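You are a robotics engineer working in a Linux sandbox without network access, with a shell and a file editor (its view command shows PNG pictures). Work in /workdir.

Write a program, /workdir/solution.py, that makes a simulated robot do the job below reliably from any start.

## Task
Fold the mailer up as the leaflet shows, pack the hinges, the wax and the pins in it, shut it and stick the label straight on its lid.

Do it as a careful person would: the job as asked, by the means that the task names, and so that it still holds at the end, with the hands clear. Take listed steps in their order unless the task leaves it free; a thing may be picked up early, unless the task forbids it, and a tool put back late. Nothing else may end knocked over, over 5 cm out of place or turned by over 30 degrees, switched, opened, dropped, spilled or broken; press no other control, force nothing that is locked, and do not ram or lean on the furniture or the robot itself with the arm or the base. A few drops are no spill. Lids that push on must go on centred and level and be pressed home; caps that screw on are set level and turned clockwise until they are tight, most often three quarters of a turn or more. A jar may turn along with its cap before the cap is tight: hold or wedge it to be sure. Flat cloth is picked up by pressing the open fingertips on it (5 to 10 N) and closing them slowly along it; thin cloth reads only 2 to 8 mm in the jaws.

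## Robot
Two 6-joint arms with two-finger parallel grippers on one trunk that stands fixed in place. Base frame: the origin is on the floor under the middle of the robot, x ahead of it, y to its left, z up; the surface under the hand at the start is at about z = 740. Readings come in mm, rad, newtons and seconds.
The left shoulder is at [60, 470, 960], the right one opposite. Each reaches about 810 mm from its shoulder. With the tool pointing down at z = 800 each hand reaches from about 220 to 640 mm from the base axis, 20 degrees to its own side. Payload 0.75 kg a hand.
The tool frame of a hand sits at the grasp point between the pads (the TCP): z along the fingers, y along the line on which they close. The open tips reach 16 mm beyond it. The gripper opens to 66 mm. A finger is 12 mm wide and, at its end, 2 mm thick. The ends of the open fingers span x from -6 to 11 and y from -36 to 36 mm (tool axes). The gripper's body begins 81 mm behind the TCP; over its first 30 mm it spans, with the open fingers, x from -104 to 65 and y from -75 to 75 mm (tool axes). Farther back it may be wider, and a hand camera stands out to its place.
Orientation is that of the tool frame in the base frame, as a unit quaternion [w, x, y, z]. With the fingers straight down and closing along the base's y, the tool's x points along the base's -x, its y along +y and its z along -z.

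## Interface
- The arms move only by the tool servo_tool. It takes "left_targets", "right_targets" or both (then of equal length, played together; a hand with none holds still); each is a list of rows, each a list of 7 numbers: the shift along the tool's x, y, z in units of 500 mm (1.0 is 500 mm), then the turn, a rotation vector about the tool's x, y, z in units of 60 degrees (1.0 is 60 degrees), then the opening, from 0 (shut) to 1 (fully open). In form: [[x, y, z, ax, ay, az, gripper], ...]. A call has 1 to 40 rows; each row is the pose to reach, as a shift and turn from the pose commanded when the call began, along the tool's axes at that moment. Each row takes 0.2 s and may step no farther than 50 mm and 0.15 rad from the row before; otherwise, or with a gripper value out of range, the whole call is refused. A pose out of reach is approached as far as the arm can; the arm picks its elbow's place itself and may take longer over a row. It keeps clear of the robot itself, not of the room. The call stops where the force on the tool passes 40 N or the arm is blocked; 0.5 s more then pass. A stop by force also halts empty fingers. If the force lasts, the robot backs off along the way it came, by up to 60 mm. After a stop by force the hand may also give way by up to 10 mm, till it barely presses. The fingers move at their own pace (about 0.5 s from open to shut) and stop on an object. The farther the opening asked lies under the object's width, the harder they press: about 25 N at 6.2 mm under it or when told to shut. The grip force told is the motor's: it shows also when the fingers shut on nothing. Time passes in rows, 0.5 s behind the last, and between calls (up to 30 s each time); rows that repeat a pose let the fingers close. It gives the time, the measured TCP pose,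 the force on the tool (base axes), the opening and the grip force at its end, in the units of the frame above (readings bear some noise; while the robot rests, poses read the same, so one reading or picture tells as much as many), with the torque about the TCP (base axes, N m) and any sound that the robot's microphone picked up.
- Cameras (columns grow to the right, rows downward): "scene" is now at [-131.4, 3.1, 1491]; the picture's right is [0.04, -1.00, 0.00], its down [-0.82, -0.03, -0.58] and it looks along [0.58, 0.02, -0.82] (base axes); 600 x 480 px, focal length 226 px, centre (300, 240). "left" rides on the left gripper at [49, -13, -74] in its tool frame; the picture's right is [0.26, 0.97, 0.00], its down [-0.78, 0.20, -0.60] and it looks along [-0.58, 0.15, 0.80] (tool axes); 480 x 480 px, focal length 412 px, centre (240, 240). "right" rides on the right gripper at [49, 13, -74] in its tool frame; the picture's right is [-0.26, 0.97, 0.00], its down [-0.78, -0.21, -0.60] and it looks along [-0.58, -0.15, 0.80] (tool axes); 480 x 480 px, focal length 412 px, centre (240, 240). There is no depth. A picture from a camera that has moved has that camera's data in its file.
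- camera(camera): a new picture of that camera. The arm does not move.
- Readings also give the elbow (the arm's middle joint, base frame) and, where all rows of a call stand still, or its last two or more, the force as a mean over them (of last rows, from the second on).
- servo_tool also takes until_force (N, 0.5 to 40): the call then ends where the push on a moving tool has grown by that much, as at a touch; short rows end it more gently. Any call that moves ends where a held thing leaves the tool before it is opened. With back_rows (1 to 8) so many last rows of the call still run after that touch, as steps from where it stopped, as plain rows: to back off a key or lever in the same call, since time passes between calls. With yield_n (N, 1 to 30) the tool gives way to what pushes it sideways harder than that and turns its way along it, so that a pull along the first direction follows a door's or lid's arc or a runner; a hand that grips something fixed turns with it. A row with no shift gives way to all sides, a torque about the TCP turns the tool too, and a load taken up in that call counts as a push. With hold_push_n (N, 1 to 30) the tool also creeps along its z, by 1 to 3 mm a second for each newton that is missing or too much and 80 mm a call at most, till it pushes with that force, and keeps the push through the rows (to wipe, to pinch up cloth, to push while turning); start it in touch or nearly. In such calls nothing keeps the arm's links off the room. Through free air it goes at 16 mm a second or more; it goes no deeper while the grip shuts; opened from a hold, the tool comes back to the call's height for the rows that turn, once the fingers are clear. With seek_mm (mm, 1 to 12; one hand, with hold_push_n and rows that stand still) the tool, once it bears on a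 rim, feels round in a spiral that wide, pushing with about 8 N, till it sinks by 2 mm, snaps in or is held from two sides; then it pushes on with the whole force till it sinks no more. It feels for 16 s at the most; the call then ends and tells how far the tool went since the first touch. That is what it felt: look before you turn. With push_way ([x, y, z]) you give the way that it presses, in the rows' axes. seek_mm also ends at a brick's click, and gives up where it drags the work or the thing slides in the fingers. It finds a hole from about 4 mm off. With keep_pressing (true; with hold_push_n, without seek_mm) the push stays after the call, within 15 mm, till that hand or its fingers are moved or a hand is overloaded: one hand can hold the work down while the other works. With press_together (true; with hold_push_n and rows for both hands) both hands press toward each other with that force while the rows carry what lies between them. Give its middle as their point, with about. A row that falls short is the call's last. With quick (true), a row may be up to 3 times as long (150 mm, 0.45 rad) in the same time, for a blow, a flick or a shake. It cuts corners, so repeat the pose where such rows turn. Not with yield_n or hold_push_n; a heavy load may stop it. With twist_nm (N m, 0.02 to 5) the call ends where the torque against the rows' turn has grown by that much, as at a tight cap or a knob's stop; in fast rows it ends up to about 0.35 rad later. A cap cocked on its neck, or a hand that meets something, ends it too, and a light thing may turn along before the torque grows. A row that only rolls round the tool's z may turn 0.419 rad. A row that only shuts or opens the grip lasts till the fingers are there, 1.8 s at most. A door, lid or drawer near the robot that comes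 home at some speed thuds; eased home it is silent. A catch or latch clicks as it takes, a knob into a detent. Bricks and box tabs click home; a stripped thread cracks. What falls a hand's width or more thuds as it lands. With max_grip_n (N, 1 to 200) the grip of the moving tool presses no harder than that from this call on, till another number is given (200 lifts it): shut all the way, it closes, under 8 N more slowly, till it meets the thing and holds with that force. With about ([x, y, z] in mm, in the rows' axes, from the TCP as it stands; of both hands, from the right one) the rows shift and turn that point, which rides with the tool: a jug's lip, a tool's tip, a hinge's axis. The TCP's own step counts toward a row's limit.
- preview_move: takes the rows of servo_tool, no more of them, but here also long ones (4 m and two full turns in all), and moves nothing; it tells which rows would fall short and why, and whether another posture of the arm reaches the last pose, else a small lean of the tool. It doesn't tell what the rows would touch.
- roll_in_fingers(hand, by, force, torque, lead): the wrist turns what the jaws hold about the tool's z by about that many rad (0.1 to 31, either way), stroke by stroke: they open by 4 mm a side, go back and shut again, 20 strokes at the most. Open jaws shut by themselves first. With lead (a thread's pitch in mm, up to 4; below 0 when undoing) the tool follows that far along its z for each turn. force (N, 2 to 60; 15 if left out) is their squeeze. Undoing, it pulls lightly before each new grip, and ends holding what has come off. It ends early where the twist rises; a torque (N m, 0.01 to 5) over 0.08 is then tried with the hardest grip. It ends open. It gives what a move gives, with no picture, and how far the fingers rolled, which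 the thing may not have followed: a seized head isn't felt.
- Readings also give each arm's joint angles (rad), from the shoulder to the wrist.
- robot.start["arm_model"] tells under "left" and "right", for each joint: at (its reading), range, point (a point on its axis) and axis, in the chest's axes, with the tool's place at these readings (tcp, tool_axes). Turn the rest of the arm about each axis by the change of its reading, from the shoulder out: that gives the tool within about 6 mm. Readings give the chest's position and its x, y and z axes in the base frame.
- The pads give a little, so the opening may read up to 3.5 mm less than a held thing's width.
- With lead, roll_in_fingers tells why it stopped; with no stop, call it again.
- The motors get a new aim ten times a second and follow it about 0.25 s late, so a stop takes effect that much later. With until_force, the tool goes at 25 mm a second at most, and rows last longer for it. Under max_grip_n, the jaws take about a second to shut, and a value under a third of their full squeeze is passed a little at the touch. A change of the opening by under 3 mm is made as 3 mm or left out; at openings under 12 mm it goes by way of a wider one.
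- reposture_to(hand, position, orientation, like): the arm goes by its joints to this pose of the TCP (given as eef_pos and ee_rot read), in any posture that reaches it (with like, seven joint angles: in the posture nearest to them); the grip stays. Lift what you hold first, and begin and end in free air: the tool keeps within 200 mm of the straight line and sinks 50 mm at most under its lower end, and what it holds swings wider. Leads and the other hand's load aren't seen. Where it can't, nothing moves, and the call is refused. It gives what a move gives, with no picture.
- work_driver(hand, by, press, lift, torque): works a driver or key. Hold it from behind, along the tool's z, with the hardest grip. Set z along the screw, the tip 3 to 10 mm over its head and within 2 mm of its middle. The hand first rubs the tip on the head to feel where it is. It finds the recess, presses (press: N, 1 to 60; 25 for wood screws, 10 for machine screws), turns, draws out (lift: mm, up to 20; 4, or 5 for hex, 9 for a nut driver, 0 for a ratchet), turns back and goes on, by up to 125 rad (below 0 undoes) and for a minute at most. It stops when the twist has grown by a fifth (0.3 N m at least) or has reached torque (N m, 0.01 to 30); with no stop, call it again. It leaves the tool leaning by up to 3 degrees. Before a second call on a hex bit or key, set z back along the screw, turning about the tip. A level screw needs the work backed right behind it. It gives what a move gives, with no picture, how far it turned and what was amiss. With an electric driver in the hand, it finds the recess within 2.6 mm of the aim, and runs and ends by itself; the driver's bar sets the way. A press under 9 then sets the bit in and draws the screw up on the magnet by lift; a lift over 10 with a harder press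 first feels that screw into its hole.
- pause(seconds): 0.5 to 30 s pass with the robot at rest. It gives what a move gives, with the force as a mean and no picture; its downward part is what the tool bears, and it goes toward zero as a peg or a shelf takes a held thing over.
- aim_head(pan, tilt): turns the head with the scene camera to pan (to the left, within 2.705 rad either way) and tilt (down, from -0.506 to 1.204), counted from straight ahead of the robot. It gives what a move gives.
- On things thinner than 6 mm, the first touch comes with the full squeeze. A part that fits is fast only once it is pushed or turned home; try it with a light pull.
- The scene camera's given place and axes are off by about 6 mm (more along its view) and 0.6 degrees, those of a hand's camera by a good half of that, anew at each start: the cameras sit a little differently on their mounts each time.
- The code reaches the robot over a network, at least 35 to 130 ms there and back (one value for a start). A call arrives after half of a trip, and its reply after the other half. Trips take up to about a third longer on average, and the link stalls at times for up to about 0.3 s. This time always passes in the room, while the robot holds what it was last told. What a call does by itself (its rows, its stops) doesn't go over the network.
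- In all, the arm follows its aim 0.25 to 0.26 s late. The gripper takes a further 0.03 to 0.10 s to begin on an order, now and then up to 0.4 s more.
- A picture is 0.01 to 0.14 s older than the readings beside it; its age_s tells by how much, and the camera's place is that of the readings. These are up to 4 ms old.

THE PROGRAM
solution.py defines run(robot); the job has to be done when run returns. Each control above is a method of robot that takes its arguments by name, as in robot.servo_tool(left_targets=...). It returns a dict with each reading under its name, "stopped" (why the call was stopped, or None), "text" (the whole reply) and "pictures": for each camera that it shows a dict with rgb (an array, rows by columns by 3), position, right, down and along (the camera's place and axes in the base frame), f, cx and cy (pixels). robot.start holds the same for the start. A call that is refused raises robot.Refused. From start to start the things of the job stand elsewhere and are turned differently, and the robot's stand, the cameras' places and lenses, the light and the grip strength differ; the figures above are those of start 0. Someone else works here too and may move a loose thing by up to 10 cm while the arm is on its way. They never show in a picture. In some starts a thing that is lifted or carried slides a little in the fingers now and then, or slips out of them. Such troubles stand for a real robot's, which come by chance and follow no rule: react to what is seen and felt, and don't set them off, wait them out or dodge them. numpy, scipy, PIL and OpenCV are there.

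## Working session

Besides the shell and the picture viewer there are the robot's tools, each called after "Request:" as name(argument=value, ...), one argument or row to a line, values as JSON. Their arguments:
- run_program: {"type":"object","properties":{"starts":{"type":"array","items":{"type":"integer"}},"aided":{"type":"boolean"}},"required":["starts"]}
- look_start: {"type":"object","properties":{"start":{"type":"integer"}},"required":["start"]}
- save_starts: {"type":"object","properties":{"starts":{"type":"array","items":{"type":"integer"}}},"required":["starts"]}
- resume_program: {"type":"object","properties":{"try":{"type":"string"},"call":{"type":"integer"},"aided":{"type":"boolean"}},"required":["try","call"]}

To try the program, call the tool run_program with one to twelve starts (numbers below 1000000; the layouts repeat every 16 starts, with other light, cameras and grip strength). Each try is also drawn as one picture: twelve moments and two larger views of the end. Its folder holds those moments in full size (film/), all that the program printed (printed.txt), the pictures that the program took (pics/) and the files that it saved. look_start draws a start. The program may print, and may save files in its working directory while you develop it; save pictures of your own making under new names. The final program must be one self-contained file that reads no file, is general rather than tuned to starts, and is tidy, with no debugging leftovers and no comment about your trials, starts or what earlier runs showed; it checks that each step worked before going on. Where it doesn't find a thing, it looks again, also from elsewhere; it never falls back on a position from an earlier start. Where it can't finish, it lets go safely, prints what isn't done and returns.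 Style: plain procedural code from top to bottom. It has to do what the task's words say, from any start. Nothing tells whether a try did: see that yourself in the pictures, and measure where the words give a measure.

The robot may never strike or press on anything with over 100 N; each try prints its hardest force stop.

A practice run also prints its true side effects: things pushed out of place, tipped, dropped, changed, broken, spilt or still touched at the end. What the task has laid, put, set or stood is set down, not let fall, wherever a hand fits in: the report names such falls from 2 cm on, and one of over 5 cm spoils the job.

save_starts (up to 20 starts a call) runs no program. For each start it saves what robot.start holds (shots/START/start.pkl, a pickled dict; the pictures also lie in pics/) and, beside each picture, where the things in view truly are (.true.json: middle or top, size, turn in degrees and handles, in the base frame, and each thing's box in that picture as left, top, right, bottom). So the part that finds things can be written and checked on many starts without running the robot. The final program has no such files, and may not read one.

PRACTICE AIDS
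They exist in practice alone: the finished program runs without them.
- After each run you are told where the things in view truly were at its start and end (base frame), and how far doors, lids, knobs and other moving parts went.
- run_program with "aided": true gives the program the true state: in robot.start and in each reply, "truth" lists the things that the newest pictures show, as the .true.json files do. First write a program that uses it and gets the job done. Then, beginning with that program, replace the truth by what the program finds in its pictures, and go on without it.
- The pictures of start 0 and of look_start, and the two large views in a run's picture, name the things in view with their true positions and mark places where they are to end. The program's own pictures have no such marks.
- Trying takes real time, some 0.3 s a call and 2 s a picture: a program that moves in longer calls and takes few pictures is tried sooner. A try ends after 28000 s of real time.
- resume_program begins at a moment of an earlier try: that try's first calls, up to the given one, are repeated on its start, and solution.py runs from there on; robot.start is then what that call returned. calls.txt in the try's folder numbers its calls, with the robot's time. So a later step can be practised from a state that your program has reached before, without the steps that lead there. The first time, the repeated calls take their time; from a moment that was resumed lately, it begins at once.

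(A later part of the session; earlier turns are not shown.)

```bash
cd /workdir/dev; cat p1_kin.py p2_move.py
```

```text
import numpy as np
import cv2
from scipy.ndimage import map_coordinates
from scipy.optimize import least_squares
from scipy.spatial import cKDTree
from scipy.spatial.transform import Rotation as Rot

HANDS = ('left', 'right')
SIDE = {'left': 1, 'right': -1}
TABLE = 740.0
UP = np.array([0.0, 0.0, 1.0])
DOWN = np.diag([-1.0, 1.0, -1.0])
JOINTS = [0, 1, 3, 4, 5, 6]
STIFFNESS = np.array([50.0, 265.0, 227.0, 14.0, 40.0, 10.0])
TIP = np.array([2.0, 0.0, 16.0])
BODY = np.array([(x, y, z) for xs, ys, zs in (((-18, 25), (-76, 76), (-100, -76)), ((62,), (-25, 25), (-92, -74)), ((-108,), (-28, 0, 28), (-138, -98)), ((-25, 29), (-58, 58), (-48,)))
                 for x in xs for y in ys for z in zs], float)
S = {}


class Failed(Exception):
    pass


class Bumped(Exception):
    pass


def unit(v):
    v = np.asarray(v, float)
    return v / np.linalg.norm(v)


def expm(v):
    return cv2.Rodrigues(np.asarray(v, float))[0]


def logm(R):
    return Rot.from_matrix(R).as_rotvec()


def turn(axis, degrees):
    return expm(unit(axis) * np.radians(degrees))


def rot_y(a):
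    c, s, R = np.cos(a), np.sin(a), np.zeros(np.shape(a) + (3, 3))
    R[..., 1, 1], R[..., 0, 0], R[..., 2, 2], R[..., 0, 2], R[..., 2, 0] = 1, c, c, s, -s
    return R


def rot_z(a):
    c, s, R = np.cos(a), np.sin(a), np.zeros(np.shape(a) + (3, 3))
    R[..., 2, 2], R[..., 0, 0], R[..., 1, 1], R[..., 1, 0], R[..., 0, 1] = 1, c, c, s, -s
    return R


def wrap(a, period=2 * np.pi):
    return (a + period / 2) % period - period / 2


def frame(z, x_hint):
    z = unit(z)
    x = unit(np.asarray(x_hint, float) - z * np.dot(x_hint, z))
    return np.array([x, np.cross(z, x), z]).T


def shoulder(h):
    return np.array([60.0, 470.0 * SIDE[h], 960.0])


def fk(h, q):
    s = -SIDE[h]
    upper = rot_z(s * q[0]) @ rot_y(q[1])
    fore = upper @ rot_y(q[2])
    R = fore @ rot_z(s * q[3]) @ rot_y(q[4]) @ rot_z(s * q[5])
    return shoulder(h) + upper @ [59.55, 0, 300] + 300 * fore[:, 2] + 200 * R[:, 2], R


def ik(h, p, R, like=None):
    """Joint angles for one pose or an array of poses; with like, the solution nearest to those angles."""
    s = -SIDE[h]
    x, y, z = np.moveaxis(p - 200 * R[..., 2] - shoulder(h), -1, 0)
    upper, crank = np.hypot(59.55, 300), np.arctan2(59.55, 300)
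    bend = np.arccos(np.clip((x * x + y * y + z * z - upper ** 2 - 300 ** 2) / (600 * upper), -1, 1))
    waist = np.arctan2(y, x)
    lean = np.arctan2(np.hypot(x, y), z) - np.arctan2(300 * np.sin(bend), upper + 300 * np.cos(bend)) - crank
    W = (rot_z(waist) @ rot_y(lean + bend + crank)).swapaxes(-1, -2) @ R
    a, b, c = np.arctan2(W[..., 1, 2], W[..., 0, 2]), np.arccos(np.clip(W[..., 2, 2], -1, 1)), np.arctan2(W[..., 2, 1], -W[..., 2, 0])
    q = np.stack([s * waist, lean, bend + crank, s * a, b, s * c], -1)
    if like is None:
        return q
    both = [q, q * [1, 1, 1, 1, -1, 1] + [0, 0, 0, np.pi, 0, np.pi]]
    return min((like + wrap(x - like) for x in both), key=lambda x: np.abs(x - like).sum())


def true_fk(h, q, cal=None):
    """The tool's real pose at these joint readings; cal holds joint zeros, shoulder and camera mount errors."""
    cal = S['cal'][h] if cal is None else cal
    p, R = fk(h, q + cal[:6])
    B = expm(cal[9:12])
    return B @ (p - shoulder(h)) + shoulder(h) + cal[6:9], B @ R


def true_ik(h, p, R, like=None):
    cal = S['cal'][h]
    B = expm(cal[9:12])
    near = None if like is None else like + cal[:6]
    return ik(h, B.T @ (p - shoulder(h) - cal[6:9]) + shoulder(h), B.T @ R, near) - cal[:6]


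def read_pose(reply, h):
    w, x, y, z = reply[h + '_ee_rot']
    return np.array(reply[h + '_eef_pos'], float), Rot.from_quat([x, y, z, w]).as_matrix()


def joints(h, reply=None):
    reply = S['reply'] if reply is None else reply
    return ik(h, *read_pose(reply, h), np.array(reply[h + '_joint angles'])[JOINTS])


def where(h, point=TIP):
    p, R = true_fk(h, joints(h))
    return p + R @ point


def jacobian(h, q, point=np.zeros(3)):
    """How a point of the tool moves (mm) and the tool turns for each joint's radian."""
    s = -SIDE[h]
    upper = rot_z(s * q[0]) @ rot_y(q[1])
    fore = upper @ rot_y(q[2])
    rolled = fore @ rot_z(s * q[3])
    p, R = fk(h, q)
    elbow, wrist = shoulder(h) + upper @ [59.55, 0, 300], p - 200 * R[:, 2]
    axes = np.array([s * UP, upper[:, 1], upper[:, 1], s * fore[:, 2], rolled[:, 1], s * R[:, 2]])
    pivots = np.array([shoulder(h), shoulder(h), elbow, wrist, wrist, wrist])
    return np.vstack([np.cross(axes, p + R @ point - pivots).T, axes.T])


def begin(robot):
    S.update(robot=robot, reply=robot.start, cal={'scene': np.zeros(6)}, places=[], clicks=0, unsure=set(), trained=[], items={},
             dice=np.random.default_rng(1), sent={}, aim={}, grip={}, push={}, way={}, sag={}, lag={}, mount={})
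    for h in HANDS:
        p, R = read_pose(robot.start, h)
        pic = robot.start['pictures'][h]
        S['cal'][h] = np.zeros(18)
        S['sent'][h] = (p, R)
        S['aim'][h] = joints(h)
        S['grip'][h] = 1.0
        S['push'][h] = np.zeros(3)
        S['way'][h] = np.zeros(6)
        S['sag'][h] = np.radians([0, 0.35, -0.05, 0, 0.1, 0])
        S['lag'][h] = np.radians([0.1, 0.8, 0.5, 0.15, 0.28, 0.15])
        S['mount'][h] = (R.T @ (pic['position'] - p), R.T @ pic_axes(pic))


def call(tool, **arguments):
    """Uses one of the robot's controls, keeps its readings, and counts the clicks that were heard."""
    S['reply'] = getattr(S['robot'], tool)(**arguments)
    S['clicks'] += S['reply']['text'].count('click')
    return S['reply']


def pic_axes(pic):
    return Rot.from_matrix(np.array([pic['right'], pic['down'], pic['along']]).T).as_matrix()


def aimed(h):
    return true_fk(h, S['aim'][h])


def at(point, R, tool_point=TIP, grip=None, push=(0, 0, 0)):
    """A way point: a point of the tool at a point of the room, pushing there with a force (N)."""
    return np.asarray(point, float) - R @ tool_point, R, grip, np.asarray(push, float), tool_point


def trace(h, points, step, after=None):
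    """Rows of joint angles, opening and extra deflection along straight lines through the way points."""
    q, grip, push = after[:3] if after else (S['aim'][h], S['grip'][h], S['push'][h])
    p, R = true_fk(h, q)
    rows = []
    for p1, R1, grip1, push1, tool_point in points:
        spin = logm(R.T @ R1)
        a, b = p + R @ tool_point, p1 + R1 @ tool_point
        n = int(np.ceil(max(1, np.linalg.norm(b - a) / step, np.linalg.norm(spin) / min(0.11, step / 120), np.linalg.norm(push1 - push) / 4)))
        grip = grip if grip1 is None else grip1
        for t in np.arange(1, n + 1) / n:
            Rt, force = R @ expm(spin * t), push + (push1 - push) * t
            q = true_ik(h, a + (b - a) * t - Rt @ tool_point, Rt, q)
            rows.append((q, grip, force, jacobian(h, q, tool_point)[:3].T @ force / 1000 / STIFFNESS))
        p, R, push = p1, R1, push1
    return rows


def lead(h, rows):
    """Poses to command for the rows, leading each joint by the lag that its friction causes."""
    (p0, R0), q0, way, steps = S['sent'][h], S['aim'][h], S['way'][h], []
    for (q, grip, force, deflection), (next_q, *_) in zip(rows, rows[1:] + rows[-1:]):
        way = np.clip(way + ((next_q - q0) / np.radians(0.02) if force.any() else (q - q0) / np.radians(0.06)), -1, 1)
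        p, R = fk(h, q + way * S['lag'][h] - S['sag'][h] + deflection)
        spin = logm(R0.T @ R)
        n = int(max(np.linalg.norm(p - p0) / 48, np.linalg.norm(spin) / 0.145)) + 1
        steps += [(p0 + (p - p0) * t, R0 @ expm(spin * t), float(grip)) for t in np.arange(1, n + 1) / n]
        p0, R0, q0 = p, R, q
    S['aim'][h], S['way'][h], S['grip'][h], S['push'][h] = q, way, grip, force
    return steps


def play(rows, **options):
    """Sends each hand its rows, spread over the same time. Tells whether all were played."""
    steps = {h: lead(h, rows[h]) for h in rows}
    count = max(map(len, steps.values()))
    for first in range(0, count, 40):
        targets = {}
        for h in steps:
            (p0, R0), part = S['sent'][h], [steps[h][k * len(steps[h]) // count] for k in range(first, min(first + 40, count))]
            targets[h + '_targets'] = [[*map(float, R0.T @ (p - p0) / 500), *map(float, logm(R0.T @ R) / np.radians(60)), grip] for p, R, grip in part]
            S['sent'][h] = part[-1][:2]
        reply = call('servo_tool', **targets, **options)
        if reply['stopped'] or 'short by' in reply['text']:
            return halted(rows, reply)
    return True


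def halted(moving, reply):
    """After a stop the hands' commands are their measured poses. A touch that was asked for is no bump."""
    for h in HANDS if reply['stopped'] else moving:
        if h in moving or h in reply['stopped']:
            S['sent'][h], S['aim'][h], S['push'][h] = read_pose(reply, h), joints(h), np.zeros(3)
        S['unsure'].add(h)
    if 'limit' in (reply['stopped'] or '') or 'blocked' in (reply['stopped'] or ''):
        raise Bumped(reply['stopped'])
    return False


def together(points, step=9):
    return play({h: trace(h, points[h], step) for h in points})


def move(h, *points, step=25, **options):
    return play({h: trace(h, points, step)}, **options)


def settle(h, tolerance=0.8, tries=3):
    """In free air: steers the joints on to their aim."""
    goal, sag = S['aim'][h], S['sag'][h]
    for k in range(tries):
        q = joints(h)
        if np.linalg.norm(fk(h, goal)[0] - fk(h, q)[0]) < tolerance:
            break
        short = np.sign(goal - q) == np.sign(S['way'][h])
        S['sag'][h] = S['sag'][h] + np.clip(q - goal, -0.02, 0.02) * short
        S['aim'][h] = q
        play({h: [(goal, S['grip'][h], np.zeros(3), np.zeros(6))]})
    S['sag'][h] = sag


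def jaws(h, width, force=200):
    """Only opens or shuts the grip, and gives the opening that it comes to."""
    S['grip'][h] = width / 66
    return call('servo_tool', **{h + '_targets': [[0, 0, 0, 0, 0, 0, width / 66]]}, max_grip_n=force)[h + '_gripper_width']


def wait(seconds):
    call('pause', seconds=seconds)


def travel(h, *points, lift=None, step=25, **options):
    """Rises till the hand is over all that is near, crosses by turning the joints, and comes down through the way points."""
    height = max(rims(S['box'])[0][:, 2].max() + 25, TABLE + 110)
    lift = lift or (lambda p, R: height - (p + np.vstack([BODY, TIP]) @ R.T)[:, 2].min())

    def lifted(p, R):
        return p + UP * max(lift(p, R), 0), R

    q0, q1 = true_ik(h, *lifted(*aimed(h)), S['aim'][h]), true_ik(h, *lifted(*points[0][:2]))
    n = int(np.ceil(max(1, np.abs(q1 - q0) @ [14, 12, 10, 8, 8, 7.5] * 0.75, np.abs(q1 - q0).max() * 9)))
    middles = np.linspace(q0, q1, n + 1)
    poses = [true_fk(h, q) for q in middles]
    lifts = np.array([lift(p, R) for p, R in poses])
    lifts = np.maximum((lifts - 12 * np.maximum(np.abs(np.arange(n + 1)[:, None] - np.arange(n + 1)) - 1, 0)).max(1), 0)
    rows = trace(h, [at(poses[0][0] + lifts[0] * UP, poses[0][1], np.zeros(3))], 30)
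    grip = S['grip'][h] if points[0][2] is None else points[0][2]
    rows += [(true_ik(h, p + up * UP, R, q), grip, np.zeros(3), np.zeros(6)) for q, (p, R), up in zip(middles[1:], poses[1:], lifts[1:])]
    return play({h: rows + trace(h, points, step, rows[-1])}, **options)


def park(h):
    """Takes a hand out of the way. After a stop it also sets the robot's command anew, since that is then not known exactly."""
    home = at([230, 480 * SIDE[h], 1060], DOWN, grip=1)
    if np.linalg.norm(aimed(h)[0] - home[0]) > 25:
        travel(h, home)
    if h in S['unsure']:
        p, R = fk(h, S['aim'][h])
        call('reposture_to', hand=h, position=p.tolist(), orientation=np.roll(Rot.from_matrix(R).as_quat(), 1).tolist(), like=np.insert(S['aim'][h], 2, 0).tolist())
        S['sent'][h] = p, R
        S['unsure'].remove(h)


def back_out():
    """Both hands let go, draw back the way they point, and park."""
    for h in sorted(HANDS, key=lambda hand: -where(hand)[2]):
        for _ in range(3):
            try:
                p, R = true_fk(h, joints(h))
                if p[2] < TABLE + 220:
                    jaws(h, min(S['reply'][h + '_gripper_width'] + 12, 66))
                    move(h, at(p - 3 * R[:, 2], R, np.zeros(3)), at(p - 60 * R[:, 2] + 20 * UP, R, np.zeros(3)), step=12)
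                park(h)
                break
            except (Bumped, S['robot'].Refused):
                pass
```

```bash
cd /workdir/dev; cat p3_model.py p4_see.py
```

```text
# Panels of the blank: parent, a point of the crease (u, v), the way away from the crease, and the panel's length.
PANELS = {'front': ('floor', (0, -54), (0, -1), 55), 'back': ('floor', (0, 54), (0, 1), 55),
          'lid': ('back', (0, 109), (0, 1), 104.5), 'tuck': ('lid', (0, 213.5), (0, 1), 48.5)}
for end, sign in (('-', -1), ('+', 1)):
    PANELS.update({'front ear' + end: ('front', (95 * sign, -75), (sign, 0), 48), 'back ear' + end: ('back', (95 * sign, 75), (sign, 0), 48),
                   'outer' + end: ('floor', (98 * sign, 0), (sign, 0), 55), 'top' + end: ('outer' + end, (153 * sign, 0), (sign, 0), 7),
                   'inner' + end: ('top' + end, (160 * sign, 0), (sign, 0), 52), 'wing' + end: ('lid', (87 * sign, 173), (sign, 0), 46)})


def placed(panel, box=None):
    """Turn and shift that take a panel's points from the flat layout (u, v, w over the card's middle) to the room."""
    box = S['box'] if box is None else box
    if panel == 'floor':
        return rot_z(box['yaw']), np.array([box['x'], box['y'], TABLE + 1.5])
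    parent, point, way, _ = PANELS[panel]
    R, p = placed(parent, box)
    fold, point = expm(np.radians(box[panel]) * np.array([way[1], -way[0], 0])), np.array([*point, 0.0])
    return R @ fold, p + R @ (point - fold @ point)


def spot(panel, u, v, w=0.0, box=None):
    R, p = placed(panel, box)
    return p + R @ [u, v, w]


def crease(panel, along=0.0, box=None):
    """A point of the crease, the way out over the unfolded panel, the parent's normal and the axis of folding."""
    parent, point, way, _ = PANELS[panel]
    R, p = placed(parent, box)
    out, axis = R @ [*way, 0.0], R @ [way[1], -way[0], 0.0]
    return p + R @ [*point, 0.0] + along * axis, out, R[:, 2], axis


def both_halves(half):
    return half + [(-u, v) for u, v in half[::-1] if u]


SHAPES = {'floor': both_halves([(98, -54), (98, 54)]), 'front': both_halves([(0, -97), (8, -100), (12, -109), (95, -109), (95, -54)]),
          'back': both_halves([(95, 54), (95, 109)]), 'lid': both_halves([(87, 109), (87, 213.5)]),
          'tuck': both_halves([(83, 213.5), (83, 240), (80, 251), (72, 259), (61, 262)])}
for end, sign in (('-', -1), ('+', 1)):
    EAR = [(95, 56), (143, 58), (143, 90), (120, 104), (95, 106)]
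    for name, shape in (('back ear', EAR), ('front ear', [(u, -v) for u, v in EAR]), ('outer', [(98, -54), (153, -54), (153, 54), (98, 54)]),
                        ('top', [(153, -51), (160, -51), (160, 51), (153, 51)]),
                        ('inner', [(160, -51), (212, -48), (212, -39), (214, -38), (214, -18), (212, -17), (212, 17), (214, 18), (214, 38), (212, 39), (212, 48), (160, 51)]),
                        ('wing', [(87, 110), (100, 114), (112, 124), (124, 140), (133, 156), (133, 191), (87, 206)])):
        SHAPES[name + end] = [(u * sign, v) for u, v in shape]


def rim_points(shape, step=4.0):
    """Points along the longer edges of a shape, and the edges' directions there."""
    points, ways = [], []
    for a, b in zip(np.array(shape, float), np.roll(shape, -1, 0)):
        length = np.linalg.norm(b - a)
        for t in np.linspace(2.5, length - 2.5, int(length / step)) if length > 8 else []:
            points.append([*(a + (b - a) * t / length), 0])
            ways.append([*((b - a) / length), 0])
    return np.array(points), np.array(ways)


RIMS = {panel: rim_points(shape) for panel, shape in SHAPES.items()}
RIM_OWNER = np.concatenate([[panel] * len(RIMS[panel][0]) for panel in RIMS])


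def rims(box):
    """All rim points of the mailer in the room, with their edges' directions and their panels' normals."""
    poses = {panel: placed(panel, box) for panel in RIMS}
    return (np.vstack([RIMS[k][0] @ R.T + p for k, (R, p) in poses.items()]), np.vstack([RIMS[k][1] @ R.T for k, (R, p) in poses.items()]),
            np.vstack([np.tile(R[:, 2], (len(RIMS[k][0]), 1)) for k, (R, p) in poses.items()]))


def at_origin(box):
    return dict(box, x=0.0, y=0.0, yaw=0.0)


PRIOR = {h: np.r_[np.radians([1, 0.7, 0.7, 3, 2, 4]), 5, 5, 3, np.radians([0.5] * 3), 2.5, 2.5, 4, np.radians([0.35] * 3)] for h in HANDS}
PRIOR['scene'] = np.r_[7, 7, 7, np.radians([0.6] * 3)]


def camera_pose(view, cal):
    if view['name'] == 'scene':
        return view['given'][0] + cal[:3], expm(cal[3:]) @ view['given'][1]
    p, R = true_fk(view['name'], view['joints'], cal)
    offset, axes = S['mount'][view['name']]
    return p + R @ (offset + cal[12:15]), R @ expm(cal[15:]) @ axes


def look(name):
    pic = S['robot'].camera(camera=name)['pictures'][name]
    rgb = cv2.GaussianBlur(np.asarray(pic['rgb'], np.float32), (0, 0), 0.7) + 4
    view = dict(name=name, rgb=rgb, red=np.log(rgb[..., 0] / rgb[..., 1]), light=rgb.mean(2), f=pic['f'], centre=np.array([pic['cx'], pic['cy']]) - 0.5,
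                given=(np.array(pic['position']), pic_axes(pic)), joints=joints(name) if name in HANDS else None)
    view['eye'], view['axes'] = camera_pose(view, S['cal'][name])
    return view


def project(view, points):
    x = (points - view['eye']) @ view['axes']
    return x[..., :2] / np.maximum(x[..., 2:], 10) * view['f'] + view['centre']


def sample(image, pixels, outside=np.nan):
    return map_coordinates(image, [pixels[..., 1], pixels[..., 0]], order=1, cval=outside)


def seen_from(view, box):
    """The same view with its camera given in the mailer's own frame."""
    M = rot_z(box['yaw'])
    return dict(view, eye=M.T @ (view['eye'] - [box['x'], box['y'], 0]), axes=M.T @ view['axes'])


def card_mask(view, box):
    mask = np.zeros(view['red'].shape, np.uint8)
    for panel, shape in SHAPES.items():
        R, p = placed(panel, box)
        for w in (-1.5, 0, 1.5):
            corners = project(view, np.c_[shape, np.full(len(shape), w)] @ R.T + p)
            cv2.fillPoly(mask, [np.round(np.clip(corners, -3000, 3000) * 16).astype(np.int32)], 1, shift=4)
    return mask


def silhouette(view, box):
    """Rim points that should stand out against the table: their numbers, the face that each is on, and the way out in the picture."""
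    P, T, N = rims(box)
    x = project(view, P)
    t = project(view, P + T) - x
    n = t[:, ::-1] * [-1, 1] / (np.linalg.norm(t, axis=1, keepdims=True) + 1e-9)
    index, n = np.tile(np.arange(len(P)), 2), np.vstack([n, -n])
    face = 1.5 * np.sign(((project(view, P + N) - x)[index] * n).sum(1))[:, None]
    x = project(view, P[index] + face * N[index])
    mask = card_mask(view, box).astype(np.float32)
    free = sum(sample(mask, x + d * n, 1) for d in (2, 4)) < 0.1
    return index[free], face[free], n[free]


def find_edges(view, x, n, reach):
    """Along each way out, the place within reach where brown card gives way to the green table."""
    steps = np.arange(-reach - 4, reach + 4.1, 0.5)
    line = x[:, None] + n[:, None] * steps[:, None]
    red, light = sample(view['red'], line), sample(view['light'], line)
    drop = red[:, 6:-10] - red[:, 10:-6]
    inside, outside = red[:, :-16], red[:, 16:]
    likely = (inside - outside > 0.2) & (inside > -0.02) & (inside < 0.42) & (outside < 0) & (np.minimum(light[:, :-16], light[:, 16:]) > 50)
    drop = np.where(likely, drop, 0)
    return x + n * steps[8 + drop.argmax(1)][:, None], drop.max(1) > 0.06


def fit_view(view, box, reaches, loose=()):
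    """Moves the camera round the mailer, and turns the loose panels, till the outline lies on the picture's edges."""
    near, shape = seen_from(view, box), at_origin(box)
    for reach in reaches:
        index, face, n = silhouette(near, shape)
        P, _, N = rims(shape)
        target, found = find_edges(near, project(near, P[index] + face * N[index]), n, reach)
        if found.sum() < 30:
            return None

        def changed(a):
            return (dict(near, eye=near['eye'] + a[:3], axes=expm(a[3:6] / 300) @ near['axes']),
                    dict(shape, **{panel: shape[panel] + da for panel, da in zip(loose, a[6:])}))

        def misses(a):
            moved, bent = changed(a)
            points, _, normals = rims(bent) if loose else (P, None, N)
            return np.r_[((project(moved, points[index] + face * normals[index]) - target) * n).sum(1)[found], a[:6] * 0.02, a[6:] * 0.2]

        fit = least_squares(misses, np.zeros(6 + len(loose)), loss='cauchy', f_scale=max(reach / 5, 0.7), max_nfev=12)
        near, shape = changed(fit.x)
    good = (np.abs(fit.fun[:found.sum()]) < 1.5).sum()
    spread = np.linalg.inv(fit.jac.T @ fit.jac + 1e-6 * np.eye(len(fit.x)))
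    return dict(name=view['name'], joints=view['joints'], given=view['given'], eye=near['eye'], axes=near['axes'], good=good, share=good / len(index),
                weight=np.linalg.cholesky(np.linalg.inv(spread[:6, :6])).T / 5, angles={k: (shape[k], spread[6 + i, 6 + i] ** 0.5) for i, k in enumerate(loose)})


def disagreement(fit, cal, pose):
    eye, axes = camera_pose(fit, cal)
    M = rot_z(pose[2])
    return fit['weight'] @ np.r_[M.T @ (eye - [pose[0], pose[1], 0]) - fit['eye'], logm(M.T @ axes @ fit['axes'].T) * 300]


def adjust(learn):
    """Finds the mailer's place from the views of it; with learn, also the errors of arms and cameras from all views so far."""
    places, names = S['places'] if learn else S['places'][-1:], list(PRIOR) if learn else []
    cuts = np.cumsum([len(PRIOR[name]) for name in names], dtype=int)

    def unpack(x):
        *errors, poses = np.split(x, cuts)
        return dict(S['cal'], **{name: e * PRIOR[name] for name, e in zip(names, errors)}), poses.reshape(-1, 3) / [1, 1, 100], errors

    def misses(x):
        cal, poses, errors = unpack(x)
        return np.concatenate([disagreement(fit, cal[fit['name']], pose) for place, pose in zip(places, poses) for fit in place['fits']] + errors)

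    start = np.concatenate([S['cal'][name] / PRIOR[name] for name in names] + [place['pose'] * [1, 1, 100] for place in places])
    result = least_squares(misses, start, loss='soft_l1', max_nfev=15)
    S['cal'], poses, _ = unpack(result.x)
    for place, pose in zip(places, poses):
        place['pose'] = pose
    S['box'].update(x=poses[-1][0], y=poses[-1][1], yaw=poses[-1][2])
    return np.sqrt(np.mean(result.fun ** 2))


def new_place():
    S['places'] = [place for place in S['places'] if place['fits']] + [dict(pose=np.array([S['box'][k] for k in ('x', 'y', 'yaw')]), fits=[])]


CELL = 4.0
MAP_X, MAP_Y = np.meshgrid(np.arange(0, 1000, CELL), np.arange(-640, 840, CELL), indexing='ij')


def cells(points):
    """Column and row in the map of the table for points of the room."""
    return (np.asarray(points)[..., 1::-1] - [MAP_Y[0, 0], MAP_X[0, 0]]) / CELL


def from_above(view, image, height=0.0):
    pixels = project(view, np.dstack([MAP_X, MAP_Y, np.full(MAP_X.shape, TABLE + height)])).astype(np.float32)
    return cv2.remap(image, pixels[..., 0], pixels[..., 1], cv2.INTER_LINEAR)


def tints(view):
    """Redness and blueness of each pixel, counted from the table's own green."""
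    tint = np.log(view['rgb'][..., ::2] / view['rgb'][..., 1:2])
    above = from_above(view, tint)[(np.abs(MAP_X - 480) < 200) & (np.abs(MAP_Y - 130) < 560) & (from_above(view, view['light']) > 70)]
    green = above[(above[:, 0] < -0.08) & (above[:, 1] < 0.12)]
    return np.moveaxis(tint - (np.median(green, 0) if len(green) > 50 else [-0.23, -0.05]), -1, 0)


def table_and_card(view):
    """Maps of where the bare table and where brown card are seen."""
    red, blue, light = (from_above(view, image) for image in (*tints(view), view['light']))
    return (np.abs(red) < 0.1) & (np.abs(blue) < 0.12) & (light > 50), (red > 0.18) & (red < 0.55) & (blue < -0.04) & (blue > -0.4) & (light > 50)


def disk(radius):
    return cv2.getStructuringElement(cv2.MORPH_ELLIPSE, (2 * radius + 1, 2 * radius + 1))


def footprint(points):
    """The map of the cells that lie within the outline of some points."""
    return cv2.fillConvexPoly(np.zeros(MAP_X.shape, np.uint8), cv2.convexHull(np.round(cells(points)).astype(np.int32)), 1)


def map_things(view):
    """Maps the table top, and how high the things round the mailer stand: small boxes, the dark label feeder, tall things."""
    table, card = table_and_card(view)
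    _, blobs, stats, _ = cv2.connectedComponentsWithStats(cv2.morphologyEx(table.astype(np.uint8), cv2.MORPH_OPEN, disk(3)))
    green = np.isin(blobs, 1 + np.flatnonzero(stats[1:, 4] * CELL ** 2 > 60000))
    S['table'] = footprint(np.c_[MAP_X[green], MAP_Y[green]])
    small = sum((footprint(item_corners(*item)) for item in S['items'].values() if not in_mailer(item)), 0 * S['table'])
    known = (cv2.dilate(shadow(view, S['box']), disk(3)) > 0) | (cv2.dilate(small, disk(7)) > 0) | (card & (MAP_X < 720))
    things = ~table & ~known & (cv2.erode(S['table'], disk(4)) > 0) & (np.abs(MAP_Y) < 720)
    count, blobs, stats, _ = cv2.connectedComponentsWithStats(cv2.morphologyEx(things.astype(np.uint8), cv2.MORPH_OPEN, disk(2)))
    light, heights = from_above(view, view['light']), np.zeros(count, np.float32)
    for k in range(1, count):
        area, dark = stats[k, 4] * CELL ** 2, np.mean(light[blobs == k] < 0.8 * np.median(light[table]))
        heights[k] = 0 if area < 900 else 76 if area > 12000 and dark > 0.4 else 300 if MAP_X[blobs == k].max() > 760 else 26
    S['heights'] = cv2.dilate(np.maximum(heights[blobs], 26 * small.astype(np.float32)), disk(2))
    S['bulk'] = np.maximum(S['heights'], cv2.dilate(S['heights'] * (S['heights'] > 40), disk(5)))
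    S['free'] = cv2.morphologyEx(table.astype(np.uint8), cv2.MORPH_CLOSE, disk(2)) * (S['heights'] == 0)


def shadow(view, box):
    """The map of the table that the mailer hides from the camera."""
    mask, eye = np.zeros(MAP_X.shape, np.uint8), view['eye']
    for panel, shape in SHAPES.items():
        R, p = placed(panel, box)
        rays = np.c_[shape, np.zeros(len(shape))] @ R.T + p - eye
        cv2.fillPoly(mask, [np.round(cells(eye + rays * (TABLE - eye[2]) / np.minimum(rays[:, 2:], -30)) * 16).astype(np.int32)], 1, shift=4)
    return mask


def spot_mailer(view, turns, within=130):
    """The place and turn, among those given, at which the mailer's outline covers most card and least table."""
    table, card = table_and_card(view)
    picture, best = card.astype(np.float32) - table, (-np.inf,)
    for yaw in turns:
        box = dict(S['box'], yaw=yaw)
        stamp = shadow(view, box).astype(np.float32)
        stamp = 2 * stamp - cv2.dilate(stamp, np.ones((9, 9)))
        x, y, w, h = cv2.boundingRect((stamp != 0).astype(np.uint8))
        scores = cv2.matchTemplate(picture, stamp[y:y + h, x:x + w], cv2.TM_CCORR)
        row, column = (np.indices(scores.shape) - [[[y]], [[x]]]) * CELL
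        k = np.unravel_index(np.where(np.hypot(row, column) < within, scores, -np.inf).argmax(), scores.shape)
        best = max(best, (scores[k] / np.abs(stamp).sum(), box['x'] + row[k], box['y'] + column[k], yaw))
    return best




ITEMS = {'wax': (85, 36, 20), 'hinges': (88, 44, 26), 'pins': (60, 40, 24)}


def item_corners(place, size):
    """The corners of a small box that stands at (x, y, yaw, height of its foot)."""
    return np.array([(a, b, c) for c in (1, 0) for a in (-0.5, 0.5) for b in (-0.5, 0.5)]) * size @ rot_z(place[2]).T + [place[0], place[1], TABLE + place[3]]


def in_box_frame(points):
    M, origin = placed('floor')
    return (points - origin) @ M


def in_mailer(item):
    return S['box']['outer+'] > 60 and (np.abs(in_box_frame(item_corners(*item).mean(0))[:2]) < [92, 54]).all()


def item_tint(view, name):
    """Above 0 where a pixel has the colour of the orange, the blue or the green box."""
    red, blue = tints(view)
    return {'wax': red - blue - 0.8, 'hinges': blue - red - 0.55, 'pins': 3 * np.minimum(-red, -blue) - 0.25}[name] * (view['light'] > 28)


def item_mask(view, name):
    """The largest patch of a small box's colour, with its white band and print closed over."""
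    colour = cv2.morphologyEx((item_tint(view, name) > 0).astype(np.uint8), cv2.MORPH_OPEN, disk(2))
    count, blobs, stats, _ = cv2.connectedComponentsWithStats(cv2.morphologyEx(colour, cv2.MORPH_CLOSE, disk(24)))
    return blobs == (1 + stats[1:, 4].argmax() if count > 1 else -1)


def item_in(view, name):
    """A small box as a picture from above shows it, lying flat or on its side, and how many pixels its outline misses by."""
    pixels = np.argwhere(item_mask(view, name))[:, ::-1]
    if len(pixels) < 1000:
        return None, np.inf
    ways, (length, width, height) = rot_z(np.arange(0, 6.28, 0.15))[:, :2, 0], ITEMS[name]
    extent, ray = (pixels @ ways.T).max(0) + 0.5, view['axes'] @ [*(pixels.mean(0) - view['centre']) / view['f'], 1]
    x, y, _ = view['eye'] + ray * (TABLE + height - view['eye'][2]) / ray[2]
    foot = 3.0 * in_mailer(((x, y, 0, 0), ITEMS[name]))
    fits = [(least_squares(lambda a: (project(view, item_corners((*a, foot), size)) @ ways.T).max(0) - extent, [x, y, yaw], x_scale=[1, 1, 0.03], loss='soft_l1'), size)
            for size in ((length, width, height), (length, height, width)) for yaw in (0, 1, 2)]
    fit, size = min(fits, key=lambda option: option[0].cost * (1 if option[1][2] == height else 2))
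    return (np.r_[fit.x, foot], size), np.abs(fit.fun).mean()


def item_spots(view, name):
    """The places on the table where the scene camera shows most of a small box's colour."""
    score = cv2.GaussianBlur(from_above(view, np.clip(item_tint(view, name) + 0.05, 0, 0.3) * (view['light'] > 28), 15), (0, 0), 5)
    score, spots = score * S['table'] * (MAP_X < 740) * (MAP_Y > -120), []
    for _ in range(2):
        spots.append(np.array([MAP_X.flat[score.argmax()], MAP_Y.flat[score.argmax()]]))
        score = score * (np.hypot(MAP_X - spots[-1][0], MAP_Y - spots[-1][1]) > 120)
    return spots
```

```bash
cd /workdir/dev; cat p5_plan.py p6_jobs.py
```

```text
def lean(azimuth, elevation, roll, tilt=0.0):
    """The tool with its body toward an azimuth, at an elevation; roll 0 has the camera on top; tilt tips it toward the mailer's front."""
    back, e = rot_z(np.radians(azimuth))[:, 0], np.radians(elevation)
    return turn([1, 0, 0], tilt) @ frame(-np.cos(e) * back - np.sin(e) * UP, np.cos(e) * UP - np.sin(e) * back) @ rot_z(np.radians(roll))


def room(points, box=None):
    """Way points given in the mailer's frame (from the middle of its floor's card), as way points of the room."""
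    M, origin = placed('floor', box)
    return [(origin + M @ p, M @ R, grip, M @ push, tool_point) for p, R, grip, push, tool_point in points]


def height_at(points, heights):
    column, row = np.moveaxis(np.round(cells(points)).astype(int), -1, 0)
    return heights[np.clip(row, 0, heights.shape[0] - 1), np.clip(column, 0, heights.shape[1] - 1)]


def strain(h, p, R, load=0.0, heights=True):
    """For runs of poses (along the last axis): how near they come to the arm's limits. Under 1 they are in easy reach and clear of things."""
    q = ik(h, p, R) - S['cal'][h][:6]
    wrist = p - 200 * R[..., 2] - shoulder(h)
    over = [(np.hypot(wrist[..., 0], wrist[..., 1]) - 500) / (80 + 0.25 * np.minimum(wrist[..., 2] + 15, 0)), (np.linalg.norm(wrist, axis=-1) - 530) / 60,
            (q[..., 2] - 2.3) / 0.5, (np.abs(q[..., 3]) - 1.5) / 1.2, (q[..., 4] - 1.6) / 0.45, (0.8 - q[..., 4]) / 0.55, (np.abs(q[..., 5]) - 2.2) / 0.65]
    over.append(load * np.abs(np.cross(wrist, R[..., 2])[..., 2]) / np.hypot(wrist[..., 0], wrist[..., 1]) / 8)
    body = p[..., None, :] + np.vstack([BODY, TIP]) @ R.swapaxes(-1, -2)
    things = height_at(body, S['bulk'])
    things = things * (heights | (things > 40))
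    hits = ((things > 0) & (body[..., 2] < TABLE + 1.1 * things + 6)) | ((body[..., 0] < 200) & (body[..., 2] < 858))
    off_table = (body[..., -1, 2] < TABLE + 6) & (height_at(body[..., -1, :], S['table']) == 0)
    worst = np.maximum(np.max(over, 0), 9 * (hits.any(-1) | off_table)).max(-1)
    return np.maximum(worst, 9 * (np.abs(np.diff(q, axis=-2)) > 2.5).any((-1, -2)))


def strain_at(h, points, places):
    """The strain of way points in the mailer's frame, with the mailer at each of the places (x, y, yaw)."""
    M, origin = rot_z(places[:, 2])[:, None], np.c_[places[:, :2], np.full(len(places), TABLE + 1.5)][:, None]
    p, R = np.array([point[0] for point in points]), np.array([point[1] for point in points])
    return strain(h, origin + (M @ p[..., None])[..., 0], M @ R, np.array([20.0 * (point[3][2] < -15) for point in points]))


def here():
    return np.array([[S['box'][k] for k in ('x', 'y', 'yaw')]])


def other(h):
    return HANDS[h == 'left']


def best_ways(job, places):
    """A job lists, for the working hand and then for the helping one, the ways it could go. Gives, for each working hand, the strains of all ways."""
    barred, job = (other(job[-1]), job[:-1]) if job[-1] in HANDS else (None, job)
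    wrists = [np.mean([p - 200 * R[:, 2] for way in ways for p, R, *_ in way], 0) for ways in job]
    apart = (rot_z(places[:, 2]) @ (wrists[0] - wrists[-1]))[:, 1]
    return {h: [np.array([strain_at(hand, way, places) for way in ways]) + 9 * ((apart * SIDE[h] < -90) | (h == barred)) for hand, ways in zip((h, other(h)), job)] for h in HANDS}


def job_strain(job, places):
    return np.min([np.max([part.min(0) for part in parts], 0) for parts in best_ways(job, places).values()], 0)


def choose(job):
    """The working hand and the easiest way for each hand, with the mailer where it is."""
    table = best_ways(job, here())
    h = min(HANDS, key=lambda hand: max(part.min() for part in table[hand]))
    return [h] + [ways[part.argmin()] for ways, part in zip(job, table[h])]


GRID = np.stack(np.meshgrid(np.arange(245, 530, 15.0), np.arange(-105, 316, 15.0), np.radians(np.arange(-180, 180, 7.5)), indexing='ij'), -1)


def crowding(places):
    """For the mailer at each place: 0 where it is free, 1 where it would nudge a small box, more where it may not go."""
    points = np.vstack([rims(at_origin(S['box']))[0][::5], [(u, v, TABLE) for u in (-104, 104) for v in (-60, 60)]])
    points = points @ rot_z(places[:, 2]).swapaxes(1, 2) + np.c_[places[:, :2], np.zeros(len(places))][:, None]
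    things = height_at(points, S['heights'])
    things = np.where(points[..., 2] < TABLE + things + 8, things, 0).max(1)
    on_table = height_at(points[:, -4:], S['table']).all(1)
    return np.where((things > 40) | (points[..., 0] < np.where(points[..., 2] > TABLE + 60, 210, 140)).any(1) | ~on_table, 100, things > 0)


def route(jobs, later, also):
    """A way over the table to a place where one of the jobs and all in also can be done with ease; more jobs and the later ones are a gain."""
    places, shape = GRID.reshape(-1, 3), GRID.shape[:3]
    toll = 1 + 12 * crowding(places).reshape(shape)
    grips = {sense: np.zeros(shape) for sense in (-1, 0, 1)}
    for sense, ways in slide_holds():
        count = sum(np.clip((0.9 - strain_at(h, way, GRID[toll < 100])) / 0.3, 0, 1) for h in S['trained'] for way in ways)
        for spin in grips:
            grips[spin][toll < 100] += count * (spin == 0 or sense in (spin, None))
    gap = GRID - here()[0]
    cost = np.where(np.hypot(np.hypot(gap[..., 0], gap[..., 1]) / 15, wrap(gap[..., 2]) / np.radians(7.5)) < 1.1, 0, np.inf)
    steps = [step for step in np.ndindex(3, 3, 3) if step != (1, 1, 1)]
    prices = [(toll + 0.6 / (grips[1 - k] + 0.01)) * np.linalg.norm([i - 1, j - 1, k - 1]) for i, j, k in steps]
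    for _ in range(70):
        padded = np.pad(np.pad(cost, ((1, 1), (1, 1), (0, 0)), constant_values=np.inf), ((0, 0), (0, 0), (1, 1)), 'wrap')
        options = [padded[i:, j:, k:][:shape[0], :shape[1], :shape[2]] + price for (i, j, k), price in zip(steps, prices)]
        cost = np.minimum(cost, np.min(options, 0))
    came = np.argmin(options, 0)
    open_places = np.flatnonzero((toll.ravel() < 100) & (cost.ravel() < 2500))
    strains = np.array([job_strain(job, places[open_places]) for job in jobs])
    open_places, strains = open_places[strains.min(0) < 0.93], strains[:, strains.min(0) < 0.93]
    if not len(open_places):
        raise Failed('there is no free place on the table for the next step')
    worst = np.max([strains.min(0)] + [np.minimum(job_strain(job, places[open_places]), 2) for job in also], 0)
    score, going = cost.ravel()[open_places] * 0.5 + 10 * (toll.ravel()[open_places] > 1) + 40 * worst ** 2 + 100 * (worst > 0.93) - 14 * (strains < 0.75).sum(0), 1
    for job in later:
        going = np.minimum(going, np.clip((0.95 - job_strain(job, places[open_places])) / 0.25, 0, 1))
        score -= 12 * going
    node, path = np.array(np.unravel_index(open_places[score.argmin()], cost.shape)), []
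    while not path or cost[last] > 0:
        last = tuple(node)
        path.insert(0, GRID[last])
        node = (node + steps[came[last]] - 1) % cost.shape


AZIMUTH = {'front': -90, 'tuck': 90, '-': 180, '+': 0}
ROLLS = (90, -90)


def pad(R, toward, width=66.0):
    """The tip of the finger that lies toward a direction."""
    return np.array([2.0, np.sign(R[:, 1] @ toward) * width / 2, 16.0])


def polar(radius, degrees, across=0.0):
    z = (radius + 1j * across) * np.exp(1j * np.radians(degrees))
    return np.array([z.real, z.imag])


def by_crease(panel, along):
    """A function that gives the point so far out and up from a crease that lies flat, in the mailer's frame."""
    _, point, way, _ = PANELS[panel]
    start = np.array([point[0] + along * abs(way[1]), point[1] + along * abs(way[0]), 0.0])
    return lambda out, up: start + out * np.array([*way, 0.0]) + up * UP


def pinch_ways(panel):
    """One fingertip on the card inside the crease, the other beyond the flap's edge; then the hand tips over."""
    azimuth, ways = AZIMUTH.get(panel, AZIMUTH.get(panel[-1])), []
    for along in {'front': (-70, -30, 30, 70), 'tuck': (-45, 0, 45)}.get(panel, (-5,)):
        foot = by_crease(panel, along)(PANELS[panel][3] - 62.5, 1.5)
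        for roll in ROLLS:
            poses = [lean(azimuth, elevation, roll) for elevation in (87, 107, 125)]
            if S['box']['back'] < 45 or poses[0][1, 0] > 0:
                ways.append([at(foot, R, pad(poses[0], -rot_z(np.radians(azimuth))[:, 0]), push=-20 * UP) for R in poses])
    return ways


def scoop(point, edge):
    """The fingertips come down beside a lifted edge and slip under it."""
    return [(point(out, up), np.zeros(3)) for out, up in ((edge + 14, 10), (edge + 4, 2.5), (edge - 8, 2.5))]


def behind(point, lengths, angles, force):
    """The place at the back of the last of a chain of panels, and a push square to that panel."""
    place = sum(polar(length, angle) for length, angle in zip(lengths, angles)) + polar(0, angles[-1], -3.5)
    return point(*place), point(*polar(0, angles[-1], force)) - point(0, 0)


def front_ways(u):
    point = by_crease('front', u)
    path = scoop(point, polar(55, S['box']['front'])[0]) + [behind(point, [r], [a], 5) for r, a in ((45, 25), (43, 45), (43, 70), (43, 95), (43, 120), (44, 137), (45, 148))]
    return [[at(p, lean(azimuth, 48, roll), grip=0, push=push) for p, push in path] for roll in ROLLS for azimuth in (-90, -110, -70)]


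def back_ways():
    """One stroke raises wall and lid by the tuck flap; a second one goes in under the lid and folds the wall itself."""
    point = by_crease('back', 0)
    first = scoop(point, 159.5 + polar(48.5, S['box']['tuck'])[0])
    first += [behind(point, (55, 104.5, reach), angles, 1) for reach, *angles in ((36, 5, 9, 34), (33, 13, 22, 51), (30, 29, 43, 76), (29, 49, 65, 98), (29, 69, 88, 122), (29, 88, 108, 142))]
    second = [(point(*place), np.zeros(3)) for place in (polar(188, 85), polar(192, 55), (160, 70), (125, 26), (60, 26))]
    second += [behind(point, [r], [a], force) for r, a, force in ((40, 60, 2), (44, 90, 5), (46, 110, 5), (46, 128, 6), (47, 140, 8), (47, 150, 9))]
    return [[at(p, lean(azimuth, e, roll), grip=0, push=push) for path, e in ((first, 47), (second, 38)) for p, push in path] for roll in ROLLS for azimuth in (90, 70, 110)]


def hold_ways(spots, width=0.0, height=1.5):
    """Fingertips on the card at (u, v), with the hand at an azimuth and elevation, in one of some rolls."""
    ways = []
    for u, v, azimuth, elevation, rolls in spots:
        for roll in rolls:
            R = lean(azimuth, elevation, roll)
            lowest = np.array([8.0 if R[2, 0] < -0.05 else -4.0 if R[2, 0] > 0.05 else 2.0, -2 * np.sign(np.round(R[2, 1], 1)), 16.0])
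            ways.append([at([u, v, height], R, lowest, width / 66)])
    return ways


def middle_job():
    """The blank lies where the right hand gets well over it."""
    return [hold_ways([(0, 50, azimuth, 66, (0,)) for azimuth in range(0, 360, 30)], 0, 40), 'right']


def back_job():
    low, high = (hold_ways([(0, -38, azimuth, elevation, ROLLS) for azimuth in (-90, -75, -105)]) for elevation in (52, 72))
    return [back_ways(), [a + b for a, b in zip(low, high)]]


def front_job():
    return [front_ways(45), hold_ways([(-62, 21, 195, 65, [-90]), (-62, 16, 180, 74, [-90])])]


def ear_ways(ear):
    """The shut fingertips come in from the side behind an ear, and sweep it round over the floor."""
    sign, fore, now = 1 if ear[-1] == '+' else -1, 1 if ear.startswith('back') else -1, S['box'][ear]
    path = [(85, now - 12, 0), (39, now - 28, 0)] + [(37 - angle / 50, angle, 1.7) for angle in np.linspace(now + 5, 152, 7)]
    ways = []
    for roll in (90 * sign, 180, -90 * sign)[:3 if fore > 0 else 2]:
        ways.append([])
        for radius, angle, force in path:
            (out, inward), push = polar(radius, angle, -5), polar(0, angle, force)
            swing = np.interp(angle, (0, 152), (-10, 18))
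            ways[-1].append(at([sign * (95 + out), fore * (54 - inward), 20], lean(90 - sign * (90 + fore * swing), 43, roll), grip=0, push=[sign * push[0], -fore * push[1], 0]))
    return ways


def side_holds(end):
    sign = 1 if end == '+' else -1
    return hold_ways([(-sign * 40, v, 90 + sign * (90 + swing), 77, (0, -90 * sign)) for v, swing in ((-10, 0), (-5, 25))])


def ear_job(ear):
    return [ear_ways(ear), side_holds(ear[-1])]


def square_ways():
    """The open fingertips on the top edges of the two ears of one end."""
    return [[at([95 * sign, 0, 50], lean(azimuth, elevation, roll), grip=1)] for sign in (-1, 1) for azimuth, elevation in ((0, 90), (0, 76), (180, 76)) for roll in (0, 180)]


def roll_ways(end):
    """The shut fingertips lift the side and roll it over the ears, till the finger's sloping face lies across its ridge."""
    point, top, inner = by_crease('outer' + end, 24), S['box']['top' + end], S['box']['inner' + end]
    # Angles of outer wall, top and inner wall; the fingertip's reach up the inner wall and its push; the hand's elevation.
    stages = [(5, top + 5, inner + 10, 42, 1, 48), (14, top + 12, inner + 19, 38, 1, 48), (32, top + 12, inner + 20, 31, 1, 46), (56, top + 8, inner + 14, 24, 1, 42),
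              (75, 8, 28, 18, 1.5, 38), (88, 12, 34, 15, 2, 35), (90, 25, 45, 15, 4, 32), (90, 42, 52, 15, 6, 30)]
    path = [(*place, 48) for place in scoop(point, 62 + polar(52, top + inner)[0])]
    path += [(*behind(point, (55, 7, stage[3]), np.cumsum(stage[:3]), stage[4]), stage[5]) for stage in stages]
    path.append((point(-20, 58), point(-4, -13) - point(0, 0), 30))
    return [[at(p, lean(AZIMUTH[end], elevation, roll), grip=0, push=push) for p, push, elevation in path] for roll in ROLLS]


def squeeze_ways(end):
    """The helping hand first holds the floor. Then its lower finger pushes the inner wall down, and the upper one hooks over the ridge."""
    sign, point = 1 if end == '+' else -1, by_crease('outer' + end, -24)
    # The lower fingertip's place, the opening, and the push outward and upward.
    stages = [((-75, 72), 0, (0, 0)), ((-85, 60), 66, (0, 0)), ((-48, 58), 66, (0, 0)), ((-46, 40), 66, (0, -0.5)), ((-37, 27), 66, (1.5, -1.5)),
              ((-28, 22), 42, (1, -3)), ((-8.5, 21), 28, (0, -5))]
    R = lean(90 + sign * 90, 54, -90 * sign)
    path = [at(point(*place), R, pad(R, -UP, width), width / 66, point(*push) - point(0, 0)) for place, width, push in stages]
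    return [hold_ways([(-sign * 32, -14, 90 + sign * 90, 74, [-90 * sign])])[0] + path]


def roll_job(end):
    return [roll_ways(end), squeeze_ways(end)]


def on_card(panel, u, v, w=0.0, **angles):
    """A point of a panel in the mailer's frame, and the panel's axes, with some panels at other angles than now."""
    M, p = placed(panel, dict(at_origin(S['box']), **angles))
    return p + M @ [u, v, w] - UP * (TABLE + 1.5), M


def wing_ways(end):
    """The jaws take a wing by its upper corner and turn it about its crease. Then they go round wing and lid and squeeze the fold shut."""
    sign, wing, box, ways = 1 if end == '+' else -1, 'wing' + end, S['box'], []
    # The front fingertip out from the crease, up the blank and off the lid; the opening.
    squeeze = [(40, 234, 31, 50), (36, 178, 31, 50), (16, 178, 29, 42), (0, 178, 28, 32), (-11, 178, 26, 29), (-19, 178, 22, 24), (-24, 178, 16, 16)]
    for first_pitch in (0, 25):
        for finger in (1, -1):
            ways.append([])
            for t in np.linspace(0, 1, 7):
                p, M = on_card(wing, sign * 120, 178, lid=box['lid'] + t * (-38 - box['lid']), **{wing: box[wing] + t * (120 - box[wing])})
                pitch = np.radians(first_pitch + t * (24 - first_pitch))
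                z = -M @ [sign * np.sin(pitch), np.cos(pitch), 0]
                ways[-1].append(at(p, frame(z, np.cross(finger * M[:, 2], z)), grip=0))
            for out, v, w, width in squeeze:
                p, M = on_card('lid', sign * (87 + out), v, w, lid=-38)
                R = frame(-M[:, 1], np.cross(finger * M[:, 2], -M[:, 1]))
                ways[-1].append(at(p, R, pad(R, M[:, 2], width), width / 66))
    return ways


def wing_job(end):
    load = max([26] + [size[2] for _, size in S['items'].values()]) + 1
    return [wing_ways(end), hold_ways([(0, -12, -90, 60, [0]), (0, -10, -75, 64, [0]), (0, -10, -105, 64, [0])], 66, load)]


def tuck_job():
    """The jaws take the tuck flap by its edge and turn it about its crease; then they carry the lid forward."""
    box, ways = S['box'], []
    stages = np.vstack([np.linspace((box['lid'], box['tuck']), (-38, 108), 7), np.linspace((-25, 95), (22, 52), 5)])
    for u, pitch in ((0, 0), (-25, -30), (25, 30)):
        for finger in (1, -1):
            ways.append([])
            for lid, tuck in stages:
                p, M = on_card('tuck', u, 242, lid=lid, tuck=tuck)
                z = -M @ [np.sin(np.radians(pitch)), np.cos(np.radians(pitch)), 0]
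                ways[-1].append(at(p, frame(z, np.cross(finger * M[:, 2], z)), grip=0, push=-2 * UP))
    return [ways]


def cradle_ways():
    """One open finger stands behind the back wall; the hand rocks about it, so that the other finger brings the lid down."""
    heel, ways = np.array([0.0, 56.5, 43.0]), []
    for finger in (1, -1):
        for tilt in (0, -20, 20, -35, 35):
            ways.append([])
            for lid in (53, 60, 66, 72, 81, 90):
                line = on_card('lid', 0, 109, -2, lid=lid)[0] + np.arange(40, 70, 0.5)[:, None] * on_card('lid', 0, 0, lid=lid)[1][:, 1] - heel
                across = unit(line[np.abs(np.linalg.norm(line, axis=1) - 66).argmin()])
                z = turn(across, tilt) @ np.cross([1, 0, 0], across)
                R = frame(z, np.cross(finger * across, z))
                ways[-1].append(at(heel, R, np.array([2 - 5 * np.sign(np.round(R[2, 0], 1)), -33.0 * finger, 16]), 1))
    return ways


def shut_job(lid=5, tuck=62):
    """The shut fingertips bear the lid down by its tuck flap. Once the other hand has the lid, they push the flap under it and behind the front wall."""
    lid = min(lid, 50)
    # Angles of lid and flap, the fingertips' place on the flap and off it, and the hand's elevation.
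    stages = [(lid, tuck, 228, -24, 66 - lid / 3)] + [(a, tuck + (a - lid) / 8, 228, -3, 66 - a / 3) for a in np.linspace(lid, 50, 4)]
    stages += [(53, tuck, 244, -9, 44), (53, max(tuck, 85), 244, -2.5, 38)] + [(a, b, v, -2.5, 36) for a, b, v in ((53, 100, 244), (53, 115, 244), (60, 114, 243), (66, 112, 240), (71, 108, 238))]
    return [[[at(on_card('tuck', 0, v, w, lid=a, tuck=b)[0], lean(azimuth, elevation, roll), grip=0) for a, b, v, w, elevation in stages]
             for azimuth in (-90, -65, -115) for roll in (0, 90, -90, 180)], cradle_ways()]


def lid_press_ways():
    path = [(on_card('lid', 0, 198, w, lid=lid)[0], -force * UP) for lid, w, force in ((66, -25, 0), (70, -2, 1), (80, -2, 4), (90, -2, 8))]
    return [[at(p, lean(azimuth, elevation, roll), grip=0, push=push) for p, push in path] for azimuth in (-90, -45, -135) for elevation in (75, 55) for roll in (0, 90, -90)]


def turning_holds(sense):
    """One fingertip pins the card; the other stands on the table behind an edge and pushes it round."""
    box, ways = S['box'], []
    holds = [((125, -39), (190, -59))] + [((-128, -18), (-152, -79))] * (abs(box['front']) < 45)
    holds += [((-125, 39), (-190, 59)), ((68, 168), (92, 230)), ((-57, 181), (-119, 206))] * (box['back'] < 20)
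    for pin, pusher in holds:
        pin, pusher = np.array([pin[0] * sense, pin[1], 1.5]), np.array([pusher[0] * sense, pusher[1], -1.5])
        across = unit(pusher - pin)
        for finger in (-1, 1):
            for tilt in (0, -22, 22):
                R = turn(across, tilt) @ frame(-UP + across * across[2], np.cross(finger * across, -UP))
                ways.append([at(pin, R, np.array([2 - 6 * np.sign(np.round(R[2, 0], 1)), -34.0 * finger, 16]), 1)])
    return ways


def wall_grips():
    """The jaws round the top of the standing front wall."""
    turns = [(u, turn([0, 1, 0], pitch) @ lean(0, 90, roll)) for u in (-32, 32) for pitch in (0, -25, 25) for roll in (0, 180)]
    return [[at(spot('front', u, -90, box=at_origin(S['box'])) - UP * (TABLE + 1.5), turn([1, 0, 0], 90 - S['box']['front']) @ R, grip=0)] for u, R in turns]


def slide_holds():
    """The holds by which the mailer can be moved as it now is, each with the sense in which it can be turned by them (None: both)."""
    if S['box']['lid'] > 80:
        return [(0, hold_ways([(0, 0, -90, 80, (0, 180))], 66, 55))]
    if S['box']['front'] > 60:
        return [(None, wall_grips())] * (S['box']['lid'] < -10)
    return [(0, hold_ways([(u, -8, -90, 80, (0, 180)) for u in (-28, 0, 28)], 66)), (1, turning_holds(1)), (-1, turning_holds(-1))]
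```

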